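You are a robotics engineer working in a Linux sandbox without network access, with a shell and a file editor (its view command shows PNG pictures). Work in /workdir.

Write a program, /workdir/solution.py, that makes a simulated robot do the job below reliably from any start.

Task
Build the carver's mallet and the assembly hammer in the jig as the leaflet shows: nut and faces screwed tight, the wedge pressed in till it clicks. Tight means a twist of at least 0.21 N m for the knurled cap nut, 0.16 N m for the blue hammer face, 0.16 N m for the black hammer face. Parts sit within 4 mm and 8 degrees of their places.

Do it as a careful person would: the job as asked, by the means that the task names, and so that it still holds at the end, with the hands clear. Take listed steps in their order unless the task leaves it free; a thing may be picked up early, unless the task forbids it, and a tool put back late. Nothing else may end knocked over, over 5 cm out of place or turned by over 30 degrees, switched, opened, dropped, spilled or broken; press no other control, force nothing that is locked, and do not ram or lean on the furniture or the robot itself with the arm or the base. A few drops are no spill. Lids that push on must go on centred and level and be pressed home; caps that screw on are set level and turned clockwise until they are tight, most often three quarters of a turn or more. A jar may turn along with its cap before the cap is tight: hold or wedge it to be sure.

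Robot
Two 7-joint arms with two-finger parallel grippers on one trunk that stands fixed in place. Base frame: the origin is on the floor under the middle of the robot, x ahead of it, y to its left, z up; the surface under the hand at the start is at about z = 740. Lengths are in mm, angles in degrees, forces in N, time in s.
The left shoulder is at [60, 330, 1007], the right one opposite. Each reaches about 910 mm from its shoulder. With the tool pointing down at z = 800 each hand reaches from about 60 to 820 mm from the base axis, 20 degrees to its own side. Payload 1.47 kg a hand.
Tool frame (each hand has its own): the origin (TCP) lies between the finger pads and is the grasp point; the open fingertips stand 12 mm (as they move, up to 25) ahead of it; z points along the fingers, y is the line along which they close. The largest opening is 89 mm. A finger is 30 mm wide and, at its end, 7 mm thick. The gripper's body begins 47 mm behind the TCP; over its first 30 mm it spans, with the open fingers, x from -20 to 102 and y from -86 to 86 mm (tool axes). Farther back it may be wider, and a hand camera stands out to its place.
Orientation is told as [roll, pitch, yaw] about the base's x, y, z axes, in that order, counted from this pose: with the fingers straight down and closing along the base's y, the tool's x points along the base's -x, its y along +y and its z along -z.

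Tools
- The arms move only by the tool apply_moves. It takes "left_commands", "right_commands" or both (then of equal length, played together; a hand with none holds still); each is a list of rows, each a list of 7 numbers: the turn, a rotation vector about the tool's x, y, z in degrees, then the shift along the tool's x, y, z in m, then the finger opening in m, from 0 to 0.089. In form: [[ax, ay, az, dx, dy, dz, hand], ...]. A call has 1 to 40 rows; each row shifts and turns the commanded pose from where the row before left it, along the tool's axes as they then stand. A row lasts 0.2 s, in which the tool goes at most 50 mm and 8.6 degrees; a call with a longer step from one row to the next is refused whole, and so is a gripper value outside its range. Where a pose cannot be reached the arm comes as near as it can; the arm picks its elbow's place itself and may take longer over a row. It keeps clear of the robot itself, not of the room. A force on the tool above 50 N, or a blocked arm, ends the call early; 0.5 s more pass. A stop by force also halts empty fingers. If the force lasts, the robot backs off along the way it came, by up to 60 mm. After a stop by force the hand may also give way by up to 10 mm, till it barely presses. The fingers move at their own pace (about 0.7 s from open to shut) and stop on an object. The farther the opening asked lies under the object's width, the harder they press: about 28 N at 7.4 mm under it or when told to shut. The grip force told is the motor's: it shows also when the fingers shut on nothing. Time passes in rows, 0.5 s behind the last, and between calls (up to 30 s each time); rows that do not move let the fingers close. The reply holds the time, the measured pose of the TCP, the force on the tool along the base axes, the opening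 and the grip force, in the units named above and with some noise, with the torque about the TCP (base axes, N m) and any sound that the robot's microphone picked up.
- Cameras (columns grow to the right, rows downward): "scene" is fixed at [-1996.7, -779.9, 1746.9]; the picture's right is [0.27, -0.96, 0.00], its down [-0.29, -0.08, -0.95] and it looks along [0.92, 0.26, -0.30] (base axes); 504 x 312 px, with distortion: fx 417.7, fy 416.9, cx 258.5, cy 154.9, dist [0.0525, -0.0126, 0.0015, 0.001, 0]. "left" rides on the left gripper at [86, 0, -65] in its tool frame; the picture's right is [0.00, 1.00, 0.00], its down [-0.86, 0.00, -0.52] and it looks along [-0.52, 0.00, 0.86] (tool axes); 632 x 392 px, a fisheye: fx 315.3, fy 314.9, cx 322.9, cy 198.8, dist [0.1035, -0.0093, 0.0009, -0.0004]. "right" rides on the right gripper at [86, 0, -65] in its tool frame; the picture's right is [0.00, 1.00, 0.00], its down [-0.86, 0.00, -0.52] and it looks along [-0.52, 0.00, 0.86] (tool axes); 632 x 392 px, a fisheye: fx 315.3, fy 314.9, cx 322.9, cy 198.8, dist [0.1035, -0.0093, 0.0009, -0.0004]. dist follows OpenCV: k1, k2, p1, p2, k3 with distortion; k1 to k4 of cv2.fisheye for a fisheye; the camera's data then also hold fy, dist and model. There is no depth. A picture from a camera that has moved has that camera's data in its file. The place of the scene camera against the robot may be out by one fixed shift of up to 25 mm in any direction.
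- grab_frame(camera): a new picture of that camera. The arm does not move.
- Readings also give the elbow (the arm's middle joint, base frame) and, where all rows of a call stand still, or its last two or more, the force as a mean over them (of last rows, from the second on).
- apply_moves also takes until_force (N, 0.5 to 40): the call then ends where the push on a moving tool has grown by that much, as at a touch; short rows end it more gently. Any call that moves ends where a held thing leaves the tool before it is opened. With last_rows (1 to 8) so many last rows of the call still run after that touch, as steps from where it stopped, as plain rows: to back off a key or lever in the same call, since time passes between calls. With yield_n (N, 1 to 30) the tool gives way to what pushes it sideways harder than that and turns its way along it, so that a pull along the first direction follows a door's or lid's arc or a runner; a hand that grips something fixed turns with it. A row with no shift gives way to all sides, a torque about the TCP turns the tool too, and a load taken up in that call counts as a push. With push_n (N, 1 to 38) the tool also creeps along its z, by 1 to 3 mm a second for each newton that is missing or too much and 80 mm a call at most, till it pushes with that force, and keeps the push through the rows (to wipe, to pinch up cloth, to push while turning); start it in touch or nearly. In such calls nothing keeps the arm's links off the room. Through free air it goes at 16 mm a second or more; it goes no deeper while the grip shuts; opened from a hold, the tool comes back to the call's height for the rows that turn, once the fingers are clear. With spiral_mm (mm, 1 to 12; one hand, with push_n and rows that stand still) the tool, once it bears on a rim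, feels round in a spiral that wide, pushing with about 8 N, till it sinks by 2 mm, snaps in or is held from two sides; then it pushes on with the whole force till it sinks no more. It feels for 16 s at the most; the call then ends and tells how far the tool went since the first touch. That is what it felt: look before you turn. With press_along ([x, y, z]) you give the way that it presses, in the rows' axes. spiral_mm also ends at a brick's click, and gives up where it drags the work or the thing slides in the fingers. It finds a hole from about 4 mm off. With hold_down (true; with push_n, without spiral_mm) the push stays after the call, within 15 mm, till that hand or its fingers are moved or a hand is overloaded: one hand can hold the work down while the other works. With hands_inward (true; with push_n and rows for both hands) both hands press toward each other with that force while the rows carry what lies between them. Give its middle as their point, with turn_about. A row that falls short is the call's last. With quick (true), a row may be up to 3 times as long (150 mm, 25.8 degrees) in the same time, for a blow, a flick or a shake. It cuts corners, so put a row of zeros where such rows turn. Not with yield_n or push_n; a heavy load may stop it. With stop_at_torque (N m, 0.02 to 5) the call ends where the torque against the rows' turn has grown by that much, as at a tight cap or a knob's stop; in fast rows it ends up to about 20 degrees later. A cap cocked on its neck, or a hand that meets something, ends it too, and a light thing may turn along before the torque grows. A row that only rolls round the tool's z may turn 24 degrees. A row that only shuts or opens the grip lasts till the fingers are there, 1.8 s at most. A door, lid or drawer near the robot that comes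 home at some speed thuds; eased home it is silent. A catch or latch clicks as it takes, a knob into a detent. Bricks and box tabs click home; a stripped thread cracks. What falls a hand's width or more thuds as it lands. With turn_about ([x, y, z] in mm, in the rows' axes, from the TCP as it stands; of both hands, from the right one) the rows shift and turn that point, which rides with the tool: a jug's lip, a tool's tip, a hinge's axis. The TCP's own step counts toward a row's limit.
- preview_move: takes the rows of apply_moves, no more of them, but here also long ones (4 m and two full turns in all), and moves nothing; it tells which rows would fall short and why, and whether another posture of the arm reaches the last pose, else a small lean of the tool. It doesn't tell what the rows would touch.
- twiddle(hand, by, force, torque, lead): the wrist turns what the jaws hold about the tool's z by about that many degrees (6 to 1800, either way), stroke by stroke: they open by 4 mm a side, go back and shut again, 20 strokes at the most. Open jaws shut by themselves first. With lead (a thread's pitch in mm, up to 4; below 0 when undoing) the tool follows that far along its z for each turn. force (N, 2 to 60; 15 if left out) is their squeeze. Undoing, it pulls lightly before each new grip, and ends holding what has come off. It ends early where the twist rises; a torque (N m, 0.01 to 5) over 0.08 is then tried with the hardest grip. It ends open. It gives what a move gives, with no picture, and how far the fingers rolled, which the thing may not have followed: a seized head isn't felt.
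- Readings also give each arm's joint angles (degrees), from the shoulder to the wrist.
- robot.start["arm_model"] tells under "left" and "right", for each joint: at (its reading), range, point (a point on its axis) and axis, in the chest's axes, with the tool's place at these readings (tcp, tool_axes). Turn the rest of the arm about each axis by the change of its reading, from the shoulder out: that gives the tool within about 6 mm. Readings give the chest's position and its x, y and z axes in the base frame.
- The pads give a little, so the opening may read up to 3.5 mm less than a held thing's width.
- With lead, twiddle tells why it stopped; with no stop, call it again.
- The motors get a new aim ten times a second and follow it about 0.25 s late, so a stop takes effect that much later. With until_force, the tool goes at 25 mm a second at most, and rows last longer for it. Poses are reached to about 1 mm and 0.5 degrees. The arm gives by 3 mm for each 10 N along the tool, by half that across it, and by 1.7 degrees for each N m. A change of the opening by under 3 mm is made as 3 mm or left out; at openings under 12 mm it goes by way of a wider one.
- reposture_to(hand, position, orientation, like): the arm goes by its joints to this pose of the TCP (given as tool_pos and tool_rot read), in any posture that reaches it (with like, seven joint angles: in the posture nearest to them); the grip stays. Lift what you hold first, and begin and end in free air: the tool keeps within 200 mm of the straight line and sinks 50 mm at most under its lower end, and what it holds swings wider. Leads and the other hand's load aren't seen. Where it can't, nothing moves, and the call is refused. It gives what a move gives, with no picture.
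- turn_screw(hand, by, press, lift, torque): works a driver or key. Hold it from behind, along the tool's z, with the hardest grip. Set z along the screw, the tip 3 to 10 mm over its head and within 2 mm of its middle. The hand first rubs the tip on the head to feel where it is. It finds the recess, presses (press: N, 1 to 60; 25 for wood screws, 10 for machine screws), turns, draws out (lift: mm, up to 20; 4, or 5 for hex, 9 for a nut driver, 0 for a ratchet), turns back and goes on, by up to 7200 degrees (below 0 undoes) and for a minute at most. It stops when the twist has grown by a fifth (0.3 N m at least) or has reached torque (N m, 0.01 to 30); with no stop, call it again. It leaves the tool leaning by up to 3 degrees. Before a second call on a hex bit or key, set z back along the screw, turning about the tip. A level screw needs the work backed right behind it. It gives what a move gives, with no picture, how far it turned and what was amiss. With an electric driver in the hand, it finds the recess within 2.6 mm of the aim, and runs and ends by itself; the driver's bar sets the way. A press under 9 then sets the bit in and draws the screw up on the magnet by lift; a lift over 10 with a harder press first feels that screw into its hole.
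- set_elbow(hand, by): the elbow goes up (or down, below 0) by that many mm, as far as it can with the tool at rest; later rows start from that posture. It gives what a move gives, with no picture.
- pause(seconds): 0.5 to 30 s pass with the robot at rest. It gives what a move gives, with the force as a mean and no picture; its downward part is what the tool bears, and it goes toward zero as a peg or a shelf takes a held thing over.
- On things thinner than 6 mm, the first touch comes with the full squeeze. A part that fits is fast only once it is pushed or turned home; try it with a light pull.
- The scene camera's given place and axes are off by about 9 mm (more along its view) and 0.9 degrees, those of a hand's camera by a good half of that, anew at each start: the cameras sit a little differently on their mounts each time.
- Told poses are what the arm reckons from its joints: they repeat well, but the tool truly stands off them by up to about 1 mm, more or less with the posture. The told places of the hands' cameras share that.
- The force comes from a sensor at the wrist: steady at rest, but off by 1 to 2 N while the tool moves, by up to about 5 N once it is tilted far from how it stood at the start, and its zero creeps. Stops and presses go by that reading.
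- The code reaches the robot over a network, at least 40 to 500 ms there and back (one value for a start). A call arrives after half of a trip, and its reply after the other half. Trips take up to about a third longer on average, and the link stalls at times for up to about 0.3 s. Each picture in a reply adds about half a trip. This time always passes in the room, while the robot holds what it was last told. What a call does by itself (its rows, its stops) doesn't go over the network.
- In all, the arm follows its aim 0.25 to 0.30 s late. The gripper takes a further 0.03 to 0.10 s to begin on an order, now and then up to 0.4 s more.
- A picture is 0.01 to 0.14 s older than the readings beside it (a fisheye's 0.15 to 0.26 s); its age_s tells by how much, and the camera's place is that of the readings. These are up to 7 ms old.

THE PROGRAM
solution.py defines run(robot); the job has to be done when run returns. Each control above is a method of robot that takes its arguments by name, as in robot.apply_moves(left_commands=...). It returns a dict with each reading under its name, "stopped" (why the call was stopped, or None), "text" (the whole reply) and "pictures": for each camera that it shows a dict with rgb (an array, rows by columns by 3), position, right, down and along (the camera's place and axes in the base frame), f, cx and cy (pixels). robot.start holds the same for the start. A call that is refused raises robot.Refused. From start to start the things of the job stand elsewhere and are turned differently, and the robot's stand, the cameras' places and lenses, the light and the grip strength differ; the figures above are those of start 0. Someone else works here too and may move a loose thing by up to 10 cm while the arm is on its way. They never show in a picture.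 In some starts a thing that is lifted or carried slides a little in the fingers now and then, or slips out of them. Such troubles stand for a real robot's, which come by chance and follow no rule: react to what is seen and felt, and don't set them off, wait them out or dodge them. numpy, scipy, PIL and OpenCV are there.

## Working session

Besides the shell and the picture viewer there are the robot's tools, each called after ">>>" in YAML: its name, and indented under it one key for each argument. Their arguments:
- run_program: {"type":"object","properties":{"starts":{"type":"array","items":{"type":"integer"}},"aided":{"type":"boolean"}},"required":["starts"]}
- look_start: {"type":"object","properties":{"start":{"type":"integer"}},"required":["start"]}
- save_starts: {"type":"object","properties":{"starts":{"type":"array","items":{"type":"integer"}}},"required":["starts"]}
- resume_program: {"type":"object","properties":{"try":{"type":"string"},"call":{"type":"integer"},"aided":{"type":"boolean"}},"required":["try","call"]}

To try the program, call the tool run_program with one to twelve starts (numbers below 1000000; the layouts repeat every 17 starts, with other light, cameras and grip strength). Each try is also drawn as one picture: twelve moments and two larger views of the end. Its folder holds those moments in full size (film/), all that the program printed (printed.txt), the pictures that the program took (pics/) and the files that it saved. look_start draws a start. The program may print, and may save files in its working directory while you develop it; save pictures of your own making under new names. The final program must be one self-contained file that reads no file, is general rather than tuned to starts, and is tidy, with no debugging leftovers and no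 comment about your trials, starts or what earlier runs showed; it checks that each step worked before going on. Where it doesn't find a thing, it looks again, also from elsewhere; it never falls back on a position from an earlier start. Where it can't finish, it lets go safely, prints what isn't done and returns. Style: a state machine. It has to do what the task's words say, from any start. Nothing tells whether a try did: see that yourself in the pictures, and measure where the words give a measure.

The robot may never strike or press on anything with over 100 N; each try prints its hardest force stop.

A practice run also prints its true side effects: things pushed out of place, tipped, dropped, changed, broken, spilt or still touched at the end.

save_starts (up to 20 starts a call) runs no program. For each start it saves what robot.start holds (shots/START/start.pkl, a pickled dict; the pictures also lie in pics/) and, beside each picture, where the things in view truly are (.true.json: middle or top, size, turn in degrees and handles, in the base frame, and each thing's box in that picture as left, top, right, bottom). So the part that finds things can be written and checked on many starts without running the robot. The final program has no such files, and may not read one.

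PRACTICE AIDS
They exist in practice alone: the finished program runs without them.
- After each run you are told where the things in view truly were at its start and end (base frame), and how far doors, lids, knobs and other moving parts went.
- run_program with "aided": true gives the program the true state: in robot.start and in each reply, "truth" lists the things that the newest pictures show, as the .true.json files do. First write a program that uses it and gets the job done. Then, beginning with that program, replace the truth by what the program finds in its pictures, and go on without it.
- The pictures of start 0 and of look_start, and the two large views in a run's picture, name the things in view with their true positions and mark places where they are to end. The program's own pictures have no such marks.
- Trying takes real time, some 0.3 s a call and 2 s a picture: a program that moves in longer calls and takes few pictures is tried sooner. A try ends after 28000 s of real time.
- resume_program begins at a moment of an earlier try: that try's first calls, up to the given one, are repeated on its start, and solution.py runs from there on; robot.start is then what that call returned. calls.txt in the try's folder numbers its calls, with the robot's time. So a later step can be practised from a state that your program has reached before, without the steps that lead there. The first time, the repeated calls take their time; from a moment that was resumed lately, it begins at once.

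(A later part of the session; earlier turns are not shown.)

View /workdir/v/a.png

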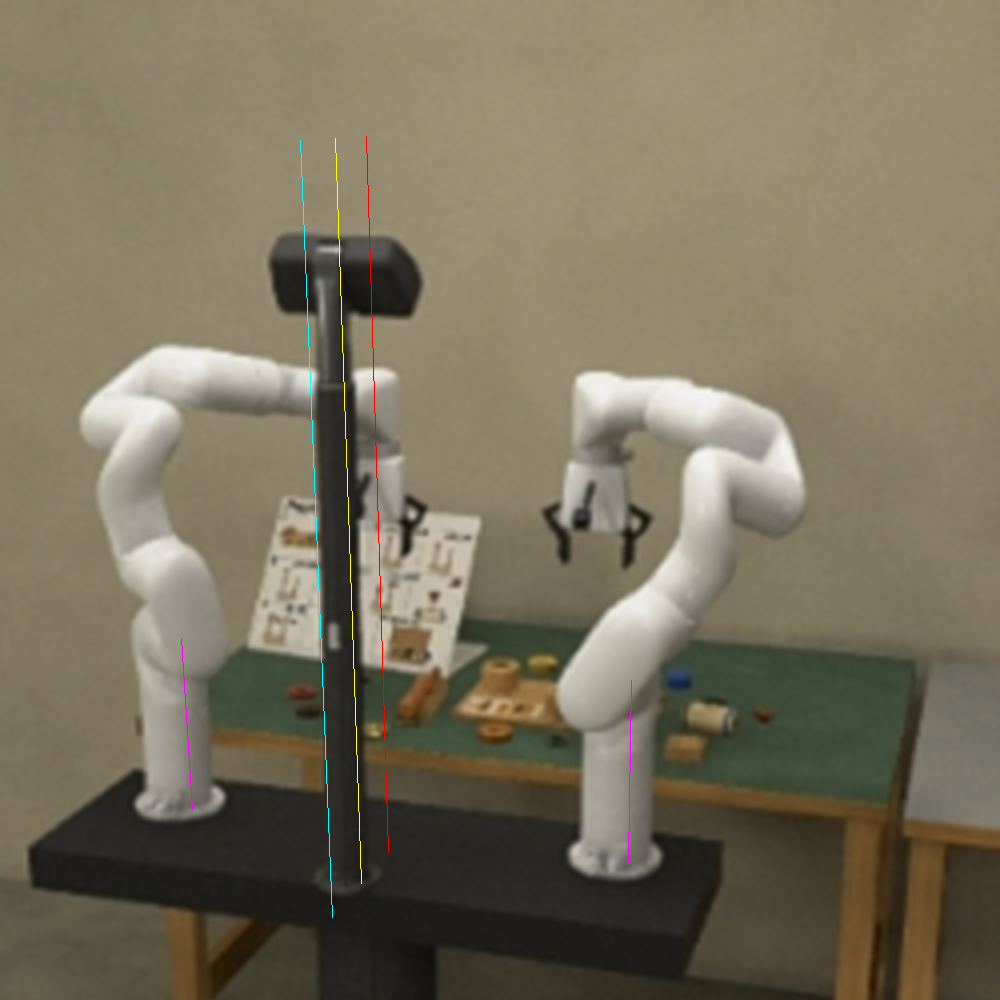

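```bash
cd /workdir && wc -l src/*.py && cat src/00_base.py src/30_kin.py src/40_room.py
```

```text
  101 src/00_base.py
  125 src/10_shape.py
  137 src/15_parts.py
  181 src/20_view.py
  100 src/30_kin.py
   72 src/40_room.py
  208 src/50_arm.py
   53 src/55_spanner.py
  155 src/60_things.py
  153 src/65_find.py
  208 src/70_bench.py
  312 src/80_job.py
 1805 total
"""Builds the carver's mallet and the assembly hammer in their jig.

Lengths are mm, angles degrees, forces N. A pose is a 4 x 4 matrix.
"""
import itertools
import re
from collections import Counter
from dataclasses import dataclass, replace
from functools import cache, cached_property

import cv2
import numpy as np
from scipy.sparse.csgraph import shortest_path
from scipy.spatial.distance import cdist
from scipy.spatial.transform import Rotation

HANDS = ("left", "right")
X, Y, Z = np.eye(3)
CORNERS = np.array(list(itertools.product((-1, 1), repeat=3)))


# ---------------------------------------------------------------- geometry

def shift(x=0.0, y=0.0, z=0.0):
    pose = np.eye(4)
    pose[:3, 3] = x, y, z
    return pose


def turn(axis, angle=1.0):
    pose = np.eye(4)
    pose[:3, :3] = cv2.Rodrigues(np.radians(angle) * np.asarray(axis, float))[0]
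    return pose


def nudge(step):
    """The pose of three shifts and a rotation vector."""
    pose = turn(step[3:6])
    pose[:3, 3] = step[:3]
    return pose


def rotvec(pose):
    return Rotation.from_matrix(pose[:3, :3]).as_rotvec(degrees=True)


def inverse(pose):
    out = np.eye(4)
    out[:3, :3] = pose[:3, :3].T
    out[:3, 3] = -pose[:3, 3] @ pose[:3, :3]
    return out


def carry(pose, points):
    return np.asarray(points) @ pose[:3, :3].T + pose[:3, 3]


def place(pose):
    return pose[:3, 3].copy()


def moved(pose, offset):
    return shift(*offset) @ pose


def length(vectors):
    return np.linalg.norm(vectors, axis=-1)


def unit(vectors):
    return vectors / np.maximum(length(vectors), 1e-9)[..., None]


def dot(a, b):
    return np.sum(a * b, axis=-1)


def heading(vector):
    return np.degrees(np.arctan2(vector[1], vector[0]))


def angle_between(a, b):
    return np.degrees(np.arccos(np.clip(dot(unit(a), unit(b)), -1, 1)))


def blend(a, b, share):
    """The pose that lies this share of the straight way from a to b."""
    pose = a @ turn(rotvec(inverse(a) @ b), share)
    pose[:3, 3] += share * (place(b) - place(a))
    return pose


POINTING_DOWN = turn(Y, 180)


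def read_pose(reply, hand):
    pose = shift(*reply[hand + "_tool_pos"])
    pose[:3, :3] = Rotation.from_euler("xyz", reply[hand + "_tool_rot"], degrees=True).as_matrix()
    return pose @ POINTING_DOWN


# -------------------------------------------------------------- kinematics

def spins(axis, angles):
    """Rotation matrices about one axis for many angles in radians."""
    cross = np.cross(np.eye(3), axis)
    angles = np.asarray(angles)[..., None, None]
    return np.eye(3) + np.sin(angles) * cross + (1 - np.cos(angles)) * cross @ cross


def apply(matrices, vectors):
    return (matrices @ vectors[..., None])[..., 0]


class Chain:
    """An arm whose joints turn about z and y by turns when it stands upright."""

    AXES = (Z, Y, Z, Y, Z, Y, Z)
    COMFORT = np.array([(-130, 130), (-70, 95), (-110, 110), (34, 152), (-168, 168), (-75, 135), (-168, 168)])

    def __init__(self, start, hand):
        model = start["arm_model"][hand]
        pose = shift(*start["chest position"])
        pose[:3, :3] = np.transpose(start["chest axes"])
        points, signs = [], []
        for point, axis, angle, upright in zip(model["point"], model["axis"], model["at"], self.AXES):
            points.append(carry(pose, point))
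            signs.append(np.sign(pose[:3, :3] @ axis @ upright))
            pose = pose @ shift(*point) @ turn(unit(np.array(axis)), -angle) @ inverse(shift(*point))
        self.signs = np.array(signs)
        self.shoulder = points[1]
        self.upper, self.fore = points[3] - points[1], points[5] - points[3]
        self.hand = carry(pose, model["tcp"]) - points[5]
        self.tool_axes = Rotation.from_matrix(pose[:3, :3] @ np.transpose(model["tool_axes"])).as_matrix()
        limits = np.array(model["range"])
        self.low = np.maximum(limits[:, 0] + 5, self.COMFORT[:, 0])
        self.high = np.minimum(limits[:, 1] - 5, self.COMFORT[:, 1])

    def forward(self, postures):
        """Tool poses, elbows and wrists for rows of joint angles."""
        angles = np.radians(np.atleast_2d(postures) * self.signs)
        turns = list(itertools.accumulate((spins(a, q) for a, q in zip(self.AXES, angles.T)), np.matmul))
        elbows = self.shoulder + turns[2] @ self.upper
        wrists = elbows + turns[3] @ self.fore
        tools = np.tile(np.eye(4), (len(angles), 1, 1))
        tools[:, :3, :3], tools[:, :3, 3] = turns[6] @ self.tool_axes, wrists + turns[5] @ self.hand
        return tools, elbows, wrists

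    def postures(self, tool):
        """All rows of joint angles that give this pose, for a sweep of the last joint."""
        q7 = np.radians(np.tile(np.arange(self.low[6], self.high[6], 2.0), 2))
        branch = np.repeat((-1, 1), len(q7) // 2)
        hand = tool[:3, :3] @ self.tool_axes.T @ spins(Z, -q7)
        span = place(tool) - hand @ self.hand - self.shoulder
        upper, fore = length(self.upper), length(self.fore)
        straight = np.arctan2(self.upper[0], self.upper[2]) - np.arctan2(self.fore[0], self.fore[2])
        with np.errstate(invalid="ignore"):
            q4 = straight + np.arccos((dot(span, span) - upper ** 2 - fore ** 2) / (2 * upper * fore))
            in_fore = spins(Y, -q4) @ self.upper + self.fore
            in_hand = apply(hand.transpose(0, 2, 1), span)
            q6 = branch * np.arccos(in_fore[:, 2] / np.hypot(in_hand[:, 0], in_hand[:, 2]))
        q6 -= np.arctan2(in_hand[:, 0], in_hand[:, 2])
        bent = apply(spins(Y, q6), in_hand)
        q5 = np.arctan2(0, in_fore[:, 0]) - np.arctan2(bent[:, 1], bent[:, 0])
        arm = hand @ spins(Y, -q6) @ spins(Z, -q5) @ spins(Y, -q4)
        q1, q3 = np.arctan2(arm[:, 1, 2], arm[:, 0, 2]), np.arctan2(arm[:, 2, 1], -arm[:, 2, 0])
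        q2 = np.arccos(np.clip(arm[:, 2, 2], -1, 1))
        angles = np.r_[np.c_[q1, q2, q3, q4, q5, q6, q7], np.c_[q1 + np.pi, -q2, q3 + np.pi, q4, q5, q6, q7]]
        angles = (np.degrees(angles[np.isfinite(angles).all(axis=1)]) * self.signs + 180) % 360 - 180
        return angles[np.all((angles >= self.low) & (angles <= self.high), axis=1)]

    def strain(self, postures):
        """How awkward postures are: the elbow swung out, or a joint near its end."""
        room = np.minimum(postures - self.low, self.high - postures)
        return (postures[..., 2] / 45) ** 2 + (postures[..., 4] / 140) ** 2 + np.sum(np.exp(-room / 10), axis=-1)

    def follow(self, posture, tool):
        """The posture that a straight move to this pose leads to, the joints turning the least; or None."""
        for _ in range(8):
            tools = self.forward(posture + 1e-4 * np.eye(8, 7, -1))[0]
            errors = ((tool - tools)[:, :3] / (1, 1, 1, 300)).reshape(8, -1)
            if length(errors[0]) < 5e-4:
                return posture if np.all((posture >= self.low) & (posture <= self.high)) else None
            step = np.linalg.lstsq((errors[0] - errors[1:]).T / 1e-4, errors[0], rcond=1e-3)[0]
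            posture = posture + step * min(1, 15 / length(step))
        return None

    def easiest(self, tool, count=3):
        """A few clearly different postures for this pose, the least strained first."""
        postures, found = self.postures(tool), []
        while len(postures) and len(found) < count:
            found.append(postures[np.argmin(self.strain(postures))])
            postures = postures[np.max(abs(postures - found[-1]), axis=1) > 25]
        return found


def aimed(yaw, tilt):
    """A tool that leans from straight down towards a heading, with its camera on that side."""
    return turn(Z, yaw) @ turn(Y, -tilt) @ turn(X, 180)


# --------------------------------------------------------------- clearance
# The robot is a cloud of balls (x, y, z, radius), the room a set of boxes with rounded corners.

BODY_BALLS = np.array([
    (0, -30, -67, 24), (0, 0, -69, 24), (0, 30, -67, 24), (0, -22, -95, 32), (0, 22, -95, 32),
    (0, -14, -130, 39), (0, 14, -130, 39), (0, 0, -170, 43), (0, 0, -210, 46), (0, 0, -255, 50),
    (0, 44, -165, 15), (-44, 0, -98, 28), (92, 0, -78, 23), (70, 0, -98, 12), (50, 0, -112, 12)], float)


def hand_balls(opening):
    """The fingers, the gripper's body, its camera and the wrist, in the tool's frame."""
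    finger = np.array([(-11, 3.5, -4, 4), (0, 3.5, -4, 4), (11, 3.5, -4, 4), (-10, 5, -14, 5), (10, 5, -14, 5),
                       (-9, 6, -27, 7), (9, 6, -27, 7), (-6, 9, -43, 11), (6, 9, -43, 11),
                       (0, 16, -58, 15), (0, 30, -75, 13)]) + (0, opening / 2, fingertip(opening), 0)
    return np.r_[finger, finger * (1, -1, 1, 1), BODY_BALLS]


def carry_balls(poses, balls):
    """The balls as they lie in each of the poses."""
    poses = np.reshape(poses, (-1, 4, 4))
    centres = balls[:, :3] @ poses[:, :3, :3].transpose(0, 2, 1) + poses[:, None, :3, 3]
    return np.dstack([centres, np.tile(balls[:, 3], (len(poses), 1))])


def link_balls(starts, ends, radius, count):
    shares = np.linspace(0, 1, count)[:, None]
    centres = starts[:, None] * (1 - shares) + ends[:, None] * shares
    return np.dstack([centres, np.full(centres.shape[:2], radius)])


def shape_balls(shape, pose):
    """Balls that roughly cover a carried thing."""
    balls = []
    for centre, half, _ in shape.bulk:
        radius = min(half)
        steps = [np.linspace(radius - h, h - radius, int(np.ceil(h / max(radius, 12))) + (h > radius)) for h in half]
        balls += [(*carry(pose @ centre, point), radius) for point in itertools.product(*steps)]
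    return np.array(balls)


def apart(balls, others):
    """The gap between two clouds of balls."""
    return np.min(cdist(balls[:, :3], others[:, :3]) - balls[:, 3:] - others[:, 3])


class Room:
    """The table and the (shape, pose) things on it."""

    def __init__(self, table, things):
        self.table = table
        bulk = [(inverse(pose @ centre), half, rounding)
                for shape, pose in things for centre, half, rounding in shape.bulk]
        self.backs, self.halves, self.roundings = (np.array(column) for column in zip(*bulk))

    def gaps(self, balls):
        """How far each ball is from the nearest thing."""
        local = np.tensordot(balls[..., :3], self.backs[:, :3, :3], (-1, -1)) + self.backs[:, :3, 3]
        x, y, z = np.moveaxis(abs(local) - self.halves, -1, 0)

        def beyond(a, b):
            return np.hypot(np.maximum(a, 0), np.maximum(b, 0)) + np.minimum(np.maximum(a, b), 0)

        sideways = beyond(x + self.roundings, y + self.roundings) - self.roundings
        return np.min(beyond(sideways, z), axis=-1) - balls[..., 3]

    def heights(self, balls):
        return balls[..., 2] - balls[..., 3] - self.table

    def clearance(self, balls):
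        return np.min(np.minimum(self.gaps(balls), self.heights(balls)), axis=-1)
```

```bash
cd /workdir && cat src/50_arm.py src/55_spanner.py
```

```text
# -------------------------------------------------------------------- arms

class Setback(Exception):
    """A step did not work out; the job looks at what there is and goes on from there."""


class Link:
    """The robot, its newest readings and what it has heard."""

    def __init__(self, robot):
        self.robot, self.reply, self.sounds = robot, robot.start, ""

    def call(self, control, **arguments):
        try:
            self.reply = getattr(self.robot, control)(**arguments)
        except self.robot.Refused as refusal:
            raise Setback(f"{control} was refused: {refusal}") from None
        self.sounds += " ".join(re.findall(r"heard:.*", self.reply["text"]))
        return self.reply


class Arm:
    """One arm with its gripper and camera. Its poses are freed of the arm's own small offset."""

    WIDE_OPEN = 88.0
    TRAVEL_MARGIN = 22.0

    def __init__(self, link, hand):
        self.link, self.hand = link, hand
        self.side = 1 if hand == "left" else -1
        self.chain = Chain(link.reply, hand)
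        self.camera = Camera(link.reply["pictures"][hand], read_pose(link.reply, hand))
        self.home = self.chain.easiest(shift(330, 520 * self.side, 1100) @ aimed(35 * self.side, 0))[0]
        self.offset = np.zeros(3)
        self.asked = self.WIDE_OPEN
        self.other = None
        self.way_out = None
        self.load = None
        self.load_pose = None

    def reading(self, name):
        return np.array(self.link.reply[f"{self.hand}_{name}"], float)

    @property
    def pose(self):
        return moved(read_pose(self.link.reply, self.hand), -self.offset)

    @property
    def posture(self):
        return self.reading("joint angles")

    @property
    def opening(self):
        return float(self.reading("opening"))

    def look(self, opening=None):
        """A view once the arm has settled, with the fingers opened so far."""
        if opening in (None, self.asked):
            self.link.call("pause", seconds=0.5)
        else:
            self.grip(opening)
        picture = self.link.robot.grab_frame(camera=self.hand)["pictures"][self.hand]
        return View(self.camera, picture["rgb"], self.pose, self.opening)

    # ---- straight moves

    def play(self, steps, **options):
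        """Sends steps of the tool as rows; returns why they ended early, or None."""
        rows = [[*rotvec(step).tolist(), *(place(step) / 1000).tolist(), self.asked / 1000] for step in steps]
        reply = self.link.call("apply_moves", **{self.hand + "_commands": rows[:40]}, **options)
        too_far = re.search(r"out of reach.*?row (\d+)", reply["text"])
        if too_far and not reply["stopped"]:
            back = [-value for value in rows[int(too_far[1]) - 1][:6]] + [self.asked / 1000]
            self.link.call("apply_moves", **{self.hand + "_commands": [back]})
            return "out of reach"
        return reply["stopped"] or (self.play(steps[40:], **options) if steps[40:] else None)

    def glide(self, *goals, speed=120.0, **options):
        """Goes straight through the poses."""
        poses = [self.pose]
        for goal in goals:
            start = poses[-1]
            way = inverse(start) @ goal
            count = int(max(length(place(way)) / (0.2 * speed), length(rotvec(way)) / 7)) + 1
            poses += [blend(start, goal, (k + 1) / count) for k in range(count)]
        return self.play([inverse(a) @ b for a, b in itertools.pairwise(poses)], **options)

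    def grip(self, opening):
        self.asked = float(np.clip(opening, 0, self.WIDE_OPEN))
        self.play([np.eye(4)])

    def go_in(self, way_out):
        """Notes that the hand leaves free air here, and in which direction it gets back."""
        self.way_out = way_out, place(self.pose)

    def back_out(self):
        if self.way_out:
            direction, free = self.way_out
            self.glide(moved(self.pose, direction * max(dot(free - place(self.pose), direction), 0)), speed=80)
            self.way_out = None

    # ---- planning

    def arm_balls(self, postures):
        tools, elbows, wrists = self.chain.forward(postures)
        flanges = tools[:, :3, 3] - 215 * tools[:, :3, 2]
        return np.hstack([link_balls(flanges, wrists, 50, 3), link_balls(wrists, elbows, 66, 8),
                          link_balls(elbows, 0 * elbows + self.chain.shoulder, 70, 4)])

    def balls(self, postures):
        hand = hand_balls(self.opening)
        if self.load:
            hand = np.r_[hand, shape_balls(self.load.shape, self.load_pose)]
        return np.hstack([carry_balls(self.chain.forward(postures)[0], hand), self.arm_balls(postures)])

    def sweep(self, postures, opening):
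        """One cloud of balls for the empty hand and its arm in all these postures."""
        hand = carry_balls(self.chain.forward(postures)[0], hand_balls(opening))
        return np.hstack([hand, self.arm_balls(postures)]).reshape(-1, 4)

    def route(self, poses, opening, room):
        """The cost and the postures of straight moves through the poses, or None if they are blocked."""
        hand = carry_balls(poses, hand_balls(opening))
        gap = np.min(room.gaps(hand))
        if gap < 1.0 or np.min(room.heights(hand)) < 0:
            return None
        for last in self.chain.easiest(poses[-1]):
            postures = [last]
            for pose in poses[-2::-1]:
                postures.insert(0, self.chain.follow(postures[0], pose))
                if postures[0] is None:
                    break
            else:
                postures = np.array(postures)
                if np.min(room.clearance(self.arm_balls(postures))) > 10:
                    return np.max(self.chain.strain(postures)) + 2 * np.exp(-gap / 5), postures
        return None

    def clearance(self, postures, room):
        """How far the arm and its load are from the room and from the other arm, in each posture."""
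        balls, theirs = self.balls(postures), self.other.balls(self.other.posture)[0]
        return np.minimum(room.clearance(balls), [apart(mine, theirs) for mine in balls])

    def hop_is_clear(self, start, end, room, margins):
        """Whether the straight way between two postures keeps the margins asked for at its ends."""
        shares = np.linspace(0, 1, int(length(end - start) / 3) + 2)
        postures = start + shares[:, None] * (end - start)
        track = self.chain.forward(postures)[0][:, :3, 3]
        needed = np.minimum(margins[0] + 0.2 * length(track - track[0]), margins[1] + 0.2 * length(track - track[-1]))
        return np.all(self.clearance(postures, room) > np.minimum(needed, self.TRAVEL_MARGIN))

    def way_to(self, goal, room):
        """Postures that lead to the goal by clear hops."""
        ends = np.array([self.posture, goal])
        margins = self.clearance(ends, room) - 3
        stops = [*ends, self.home]
        for posture, pose in zip(ends, self.chain.forward(ends)[0]):
            for back, rise in ((60, 0), (140, 0), (0, 80), (60, 160), (60, room.table + 350 - pose[2, 3])):
                stops.append(self.chain.follow(posture, moved(pose @ shift(z=-back), rise * Z)))
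        random = np.random.default_rng(0)
        stops = [stop for stop in stops if stop is not None]
        for extra in (0, 20, 50):
            scattered = random.dirichlet([0.3] * len(stops), extra) @ stops + random.normal(0, 20, (extra, 7))
            nodes = np.r_[stops, np.clip(scattered, self.chain.low, self.chain.high)]
            needed = np.r_[margins, np.full(len(nodes) - 2, self.TRAVEL_MARGIN)]
            free = self.clearance(nodes, room) > needed
            nodes, needed = nodes[free], needed[free]
            times = 60 + np.max(abs(nodes[:, None] - nodes), axis=-1)
            while True:
                after = shortest_path(times, indices=1, return_predecessors=True)[1]
                if after[0] < 0:
                    break
                way, at = [], 0
                while at != 1 and self.hop_is_clear(nodes[at], nodes[after[at]], room, needed[[at, after[at]]]):
                    at = after[at]
                    way.append(nodes[at])
                if at == 1:
                    return way
                times[at, after[at]] = times[after[at], at] = np.inf
        raise Setback(f"the {self.hand} arm finds no clear way")

    def hop(self, start, end):
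        """Goes by the joints to a posture; by halves where the robot does not take the whole way at once."""
        pose = moved(self.chain.forward(end)[0][0], self.offset) @ POINTING_DOWN
        angles = Rotation.from_matrix(pose[:3, :3]).as_euler("xyz", degrees=True)
        try:
            reply = self.link.call("reposture_to", hand=self.hand, position=place(pose).tolist(),
                                   orientation=angles.tolist(), like=end.tolist())
        except Setback:
            if np.max(abs(end - start)) < 20:
                raise
            self.hop(start, (start + end) / 2)
            self.hop((start + end) / 2, end)
            return
        if reply["stopped"]:
            raise Setback(f"the {self.hand} arm was stopped on its way: {reply['stopped']}")

    def travel(self, goal, room):
        if np.max(abs(goal - self.posture)) > 15 or not np.allclose(self.chain.forward(goal)[0][0], self.pose, atol=2):
            for start, end in itertools.pairwise([self.posture, *self.way_to(goal, room)]):
                self.hop(start, end)

    def facing(self, point, distance, yaw, tilt):
        """The pose of the tool in which its camera looks at a point."""
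        pose = aimed(yaw, tilt)
        return moved(pose, point - carry(pose @ self.camera.mount, distance * Z))


class Spanner:
    """A hand that turns its load on a thread. Angles count clockwise from the start of a stroke."""

    REGRIP_RISE = 2.5

    def __init__(self, arm, reach):
        self.arm, self.reach = arm, reach
        x, y, self.rise = place(inverse(reach.pose) @ arm.pose @ arm.load_pose)
        self.axis = reach.pose @ shift(x, y)
        self.turned = 0.0

    @property
    def angle(self):
        return 100 - heading((inverse(self.axis) @ self.arm.pose @ self.arm.load_pose @ turn(Z, 100))[:, 0])

    @property
    def twist(self):
        """The moment about the thread's axis that the wrist feels."""
        lever = (place(self.arm.pose) - place(self.axis)) / 1000
        return (self.arm.reading("moment") + np.cross(lever, self.arm.reading("contact_force"))) @ self.axis[:3, 2]

    def swing(self, end, push=0.0, **options):
        angles = np.linspace(self.angle, end, int(abs(end - self.angle) / 6.5) + 2)
        return self.arm.glide(*(self.axis @ turn(Z, -angle) @ shift(z=self.rise - push) @ inverse(self.arm.load_pose)
                                for angle in angles[0 if push else 1:]), **options)

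    def has_caught(self):
        """Tries with a light pull whether the thread holds."""
        return bool(self.arm.glide(moved(self.arm.pose, 4 * self.axis[:3, 2]), speed=10, until_force=4))

    def regrip(self):
        """Opens, goes back to the start of the stroke and shuts; returns the twist read with open fingers."""
        self.turned += self.angle
        self.rise = self.REGRIP_RISE
        self.arm.grip(self.reach.opening)
        self.swing(0)
        idle = self.twist
        self.arm.grip(self.reach.grip.width - 10)
        return idle

    def tighten(self, enough):
        """Turns in small steps till the twist is enough or the fingers slide; returns the highest twist."""
        idle, felt = self.regrip(), []
        for end in range(5, 46, 5):
            self.swing(end)
            felt.append(self.twist)
            if felt[-1] - idle > enough:
                break
        self.arm.grip(self.reach.opening)
        note("twists", np.array(felt), idle, self.twist, "turned", self.turned)
        return np.max(felt - np.linspace(idle, self.twist, len(felt) + 1)[1:])
```

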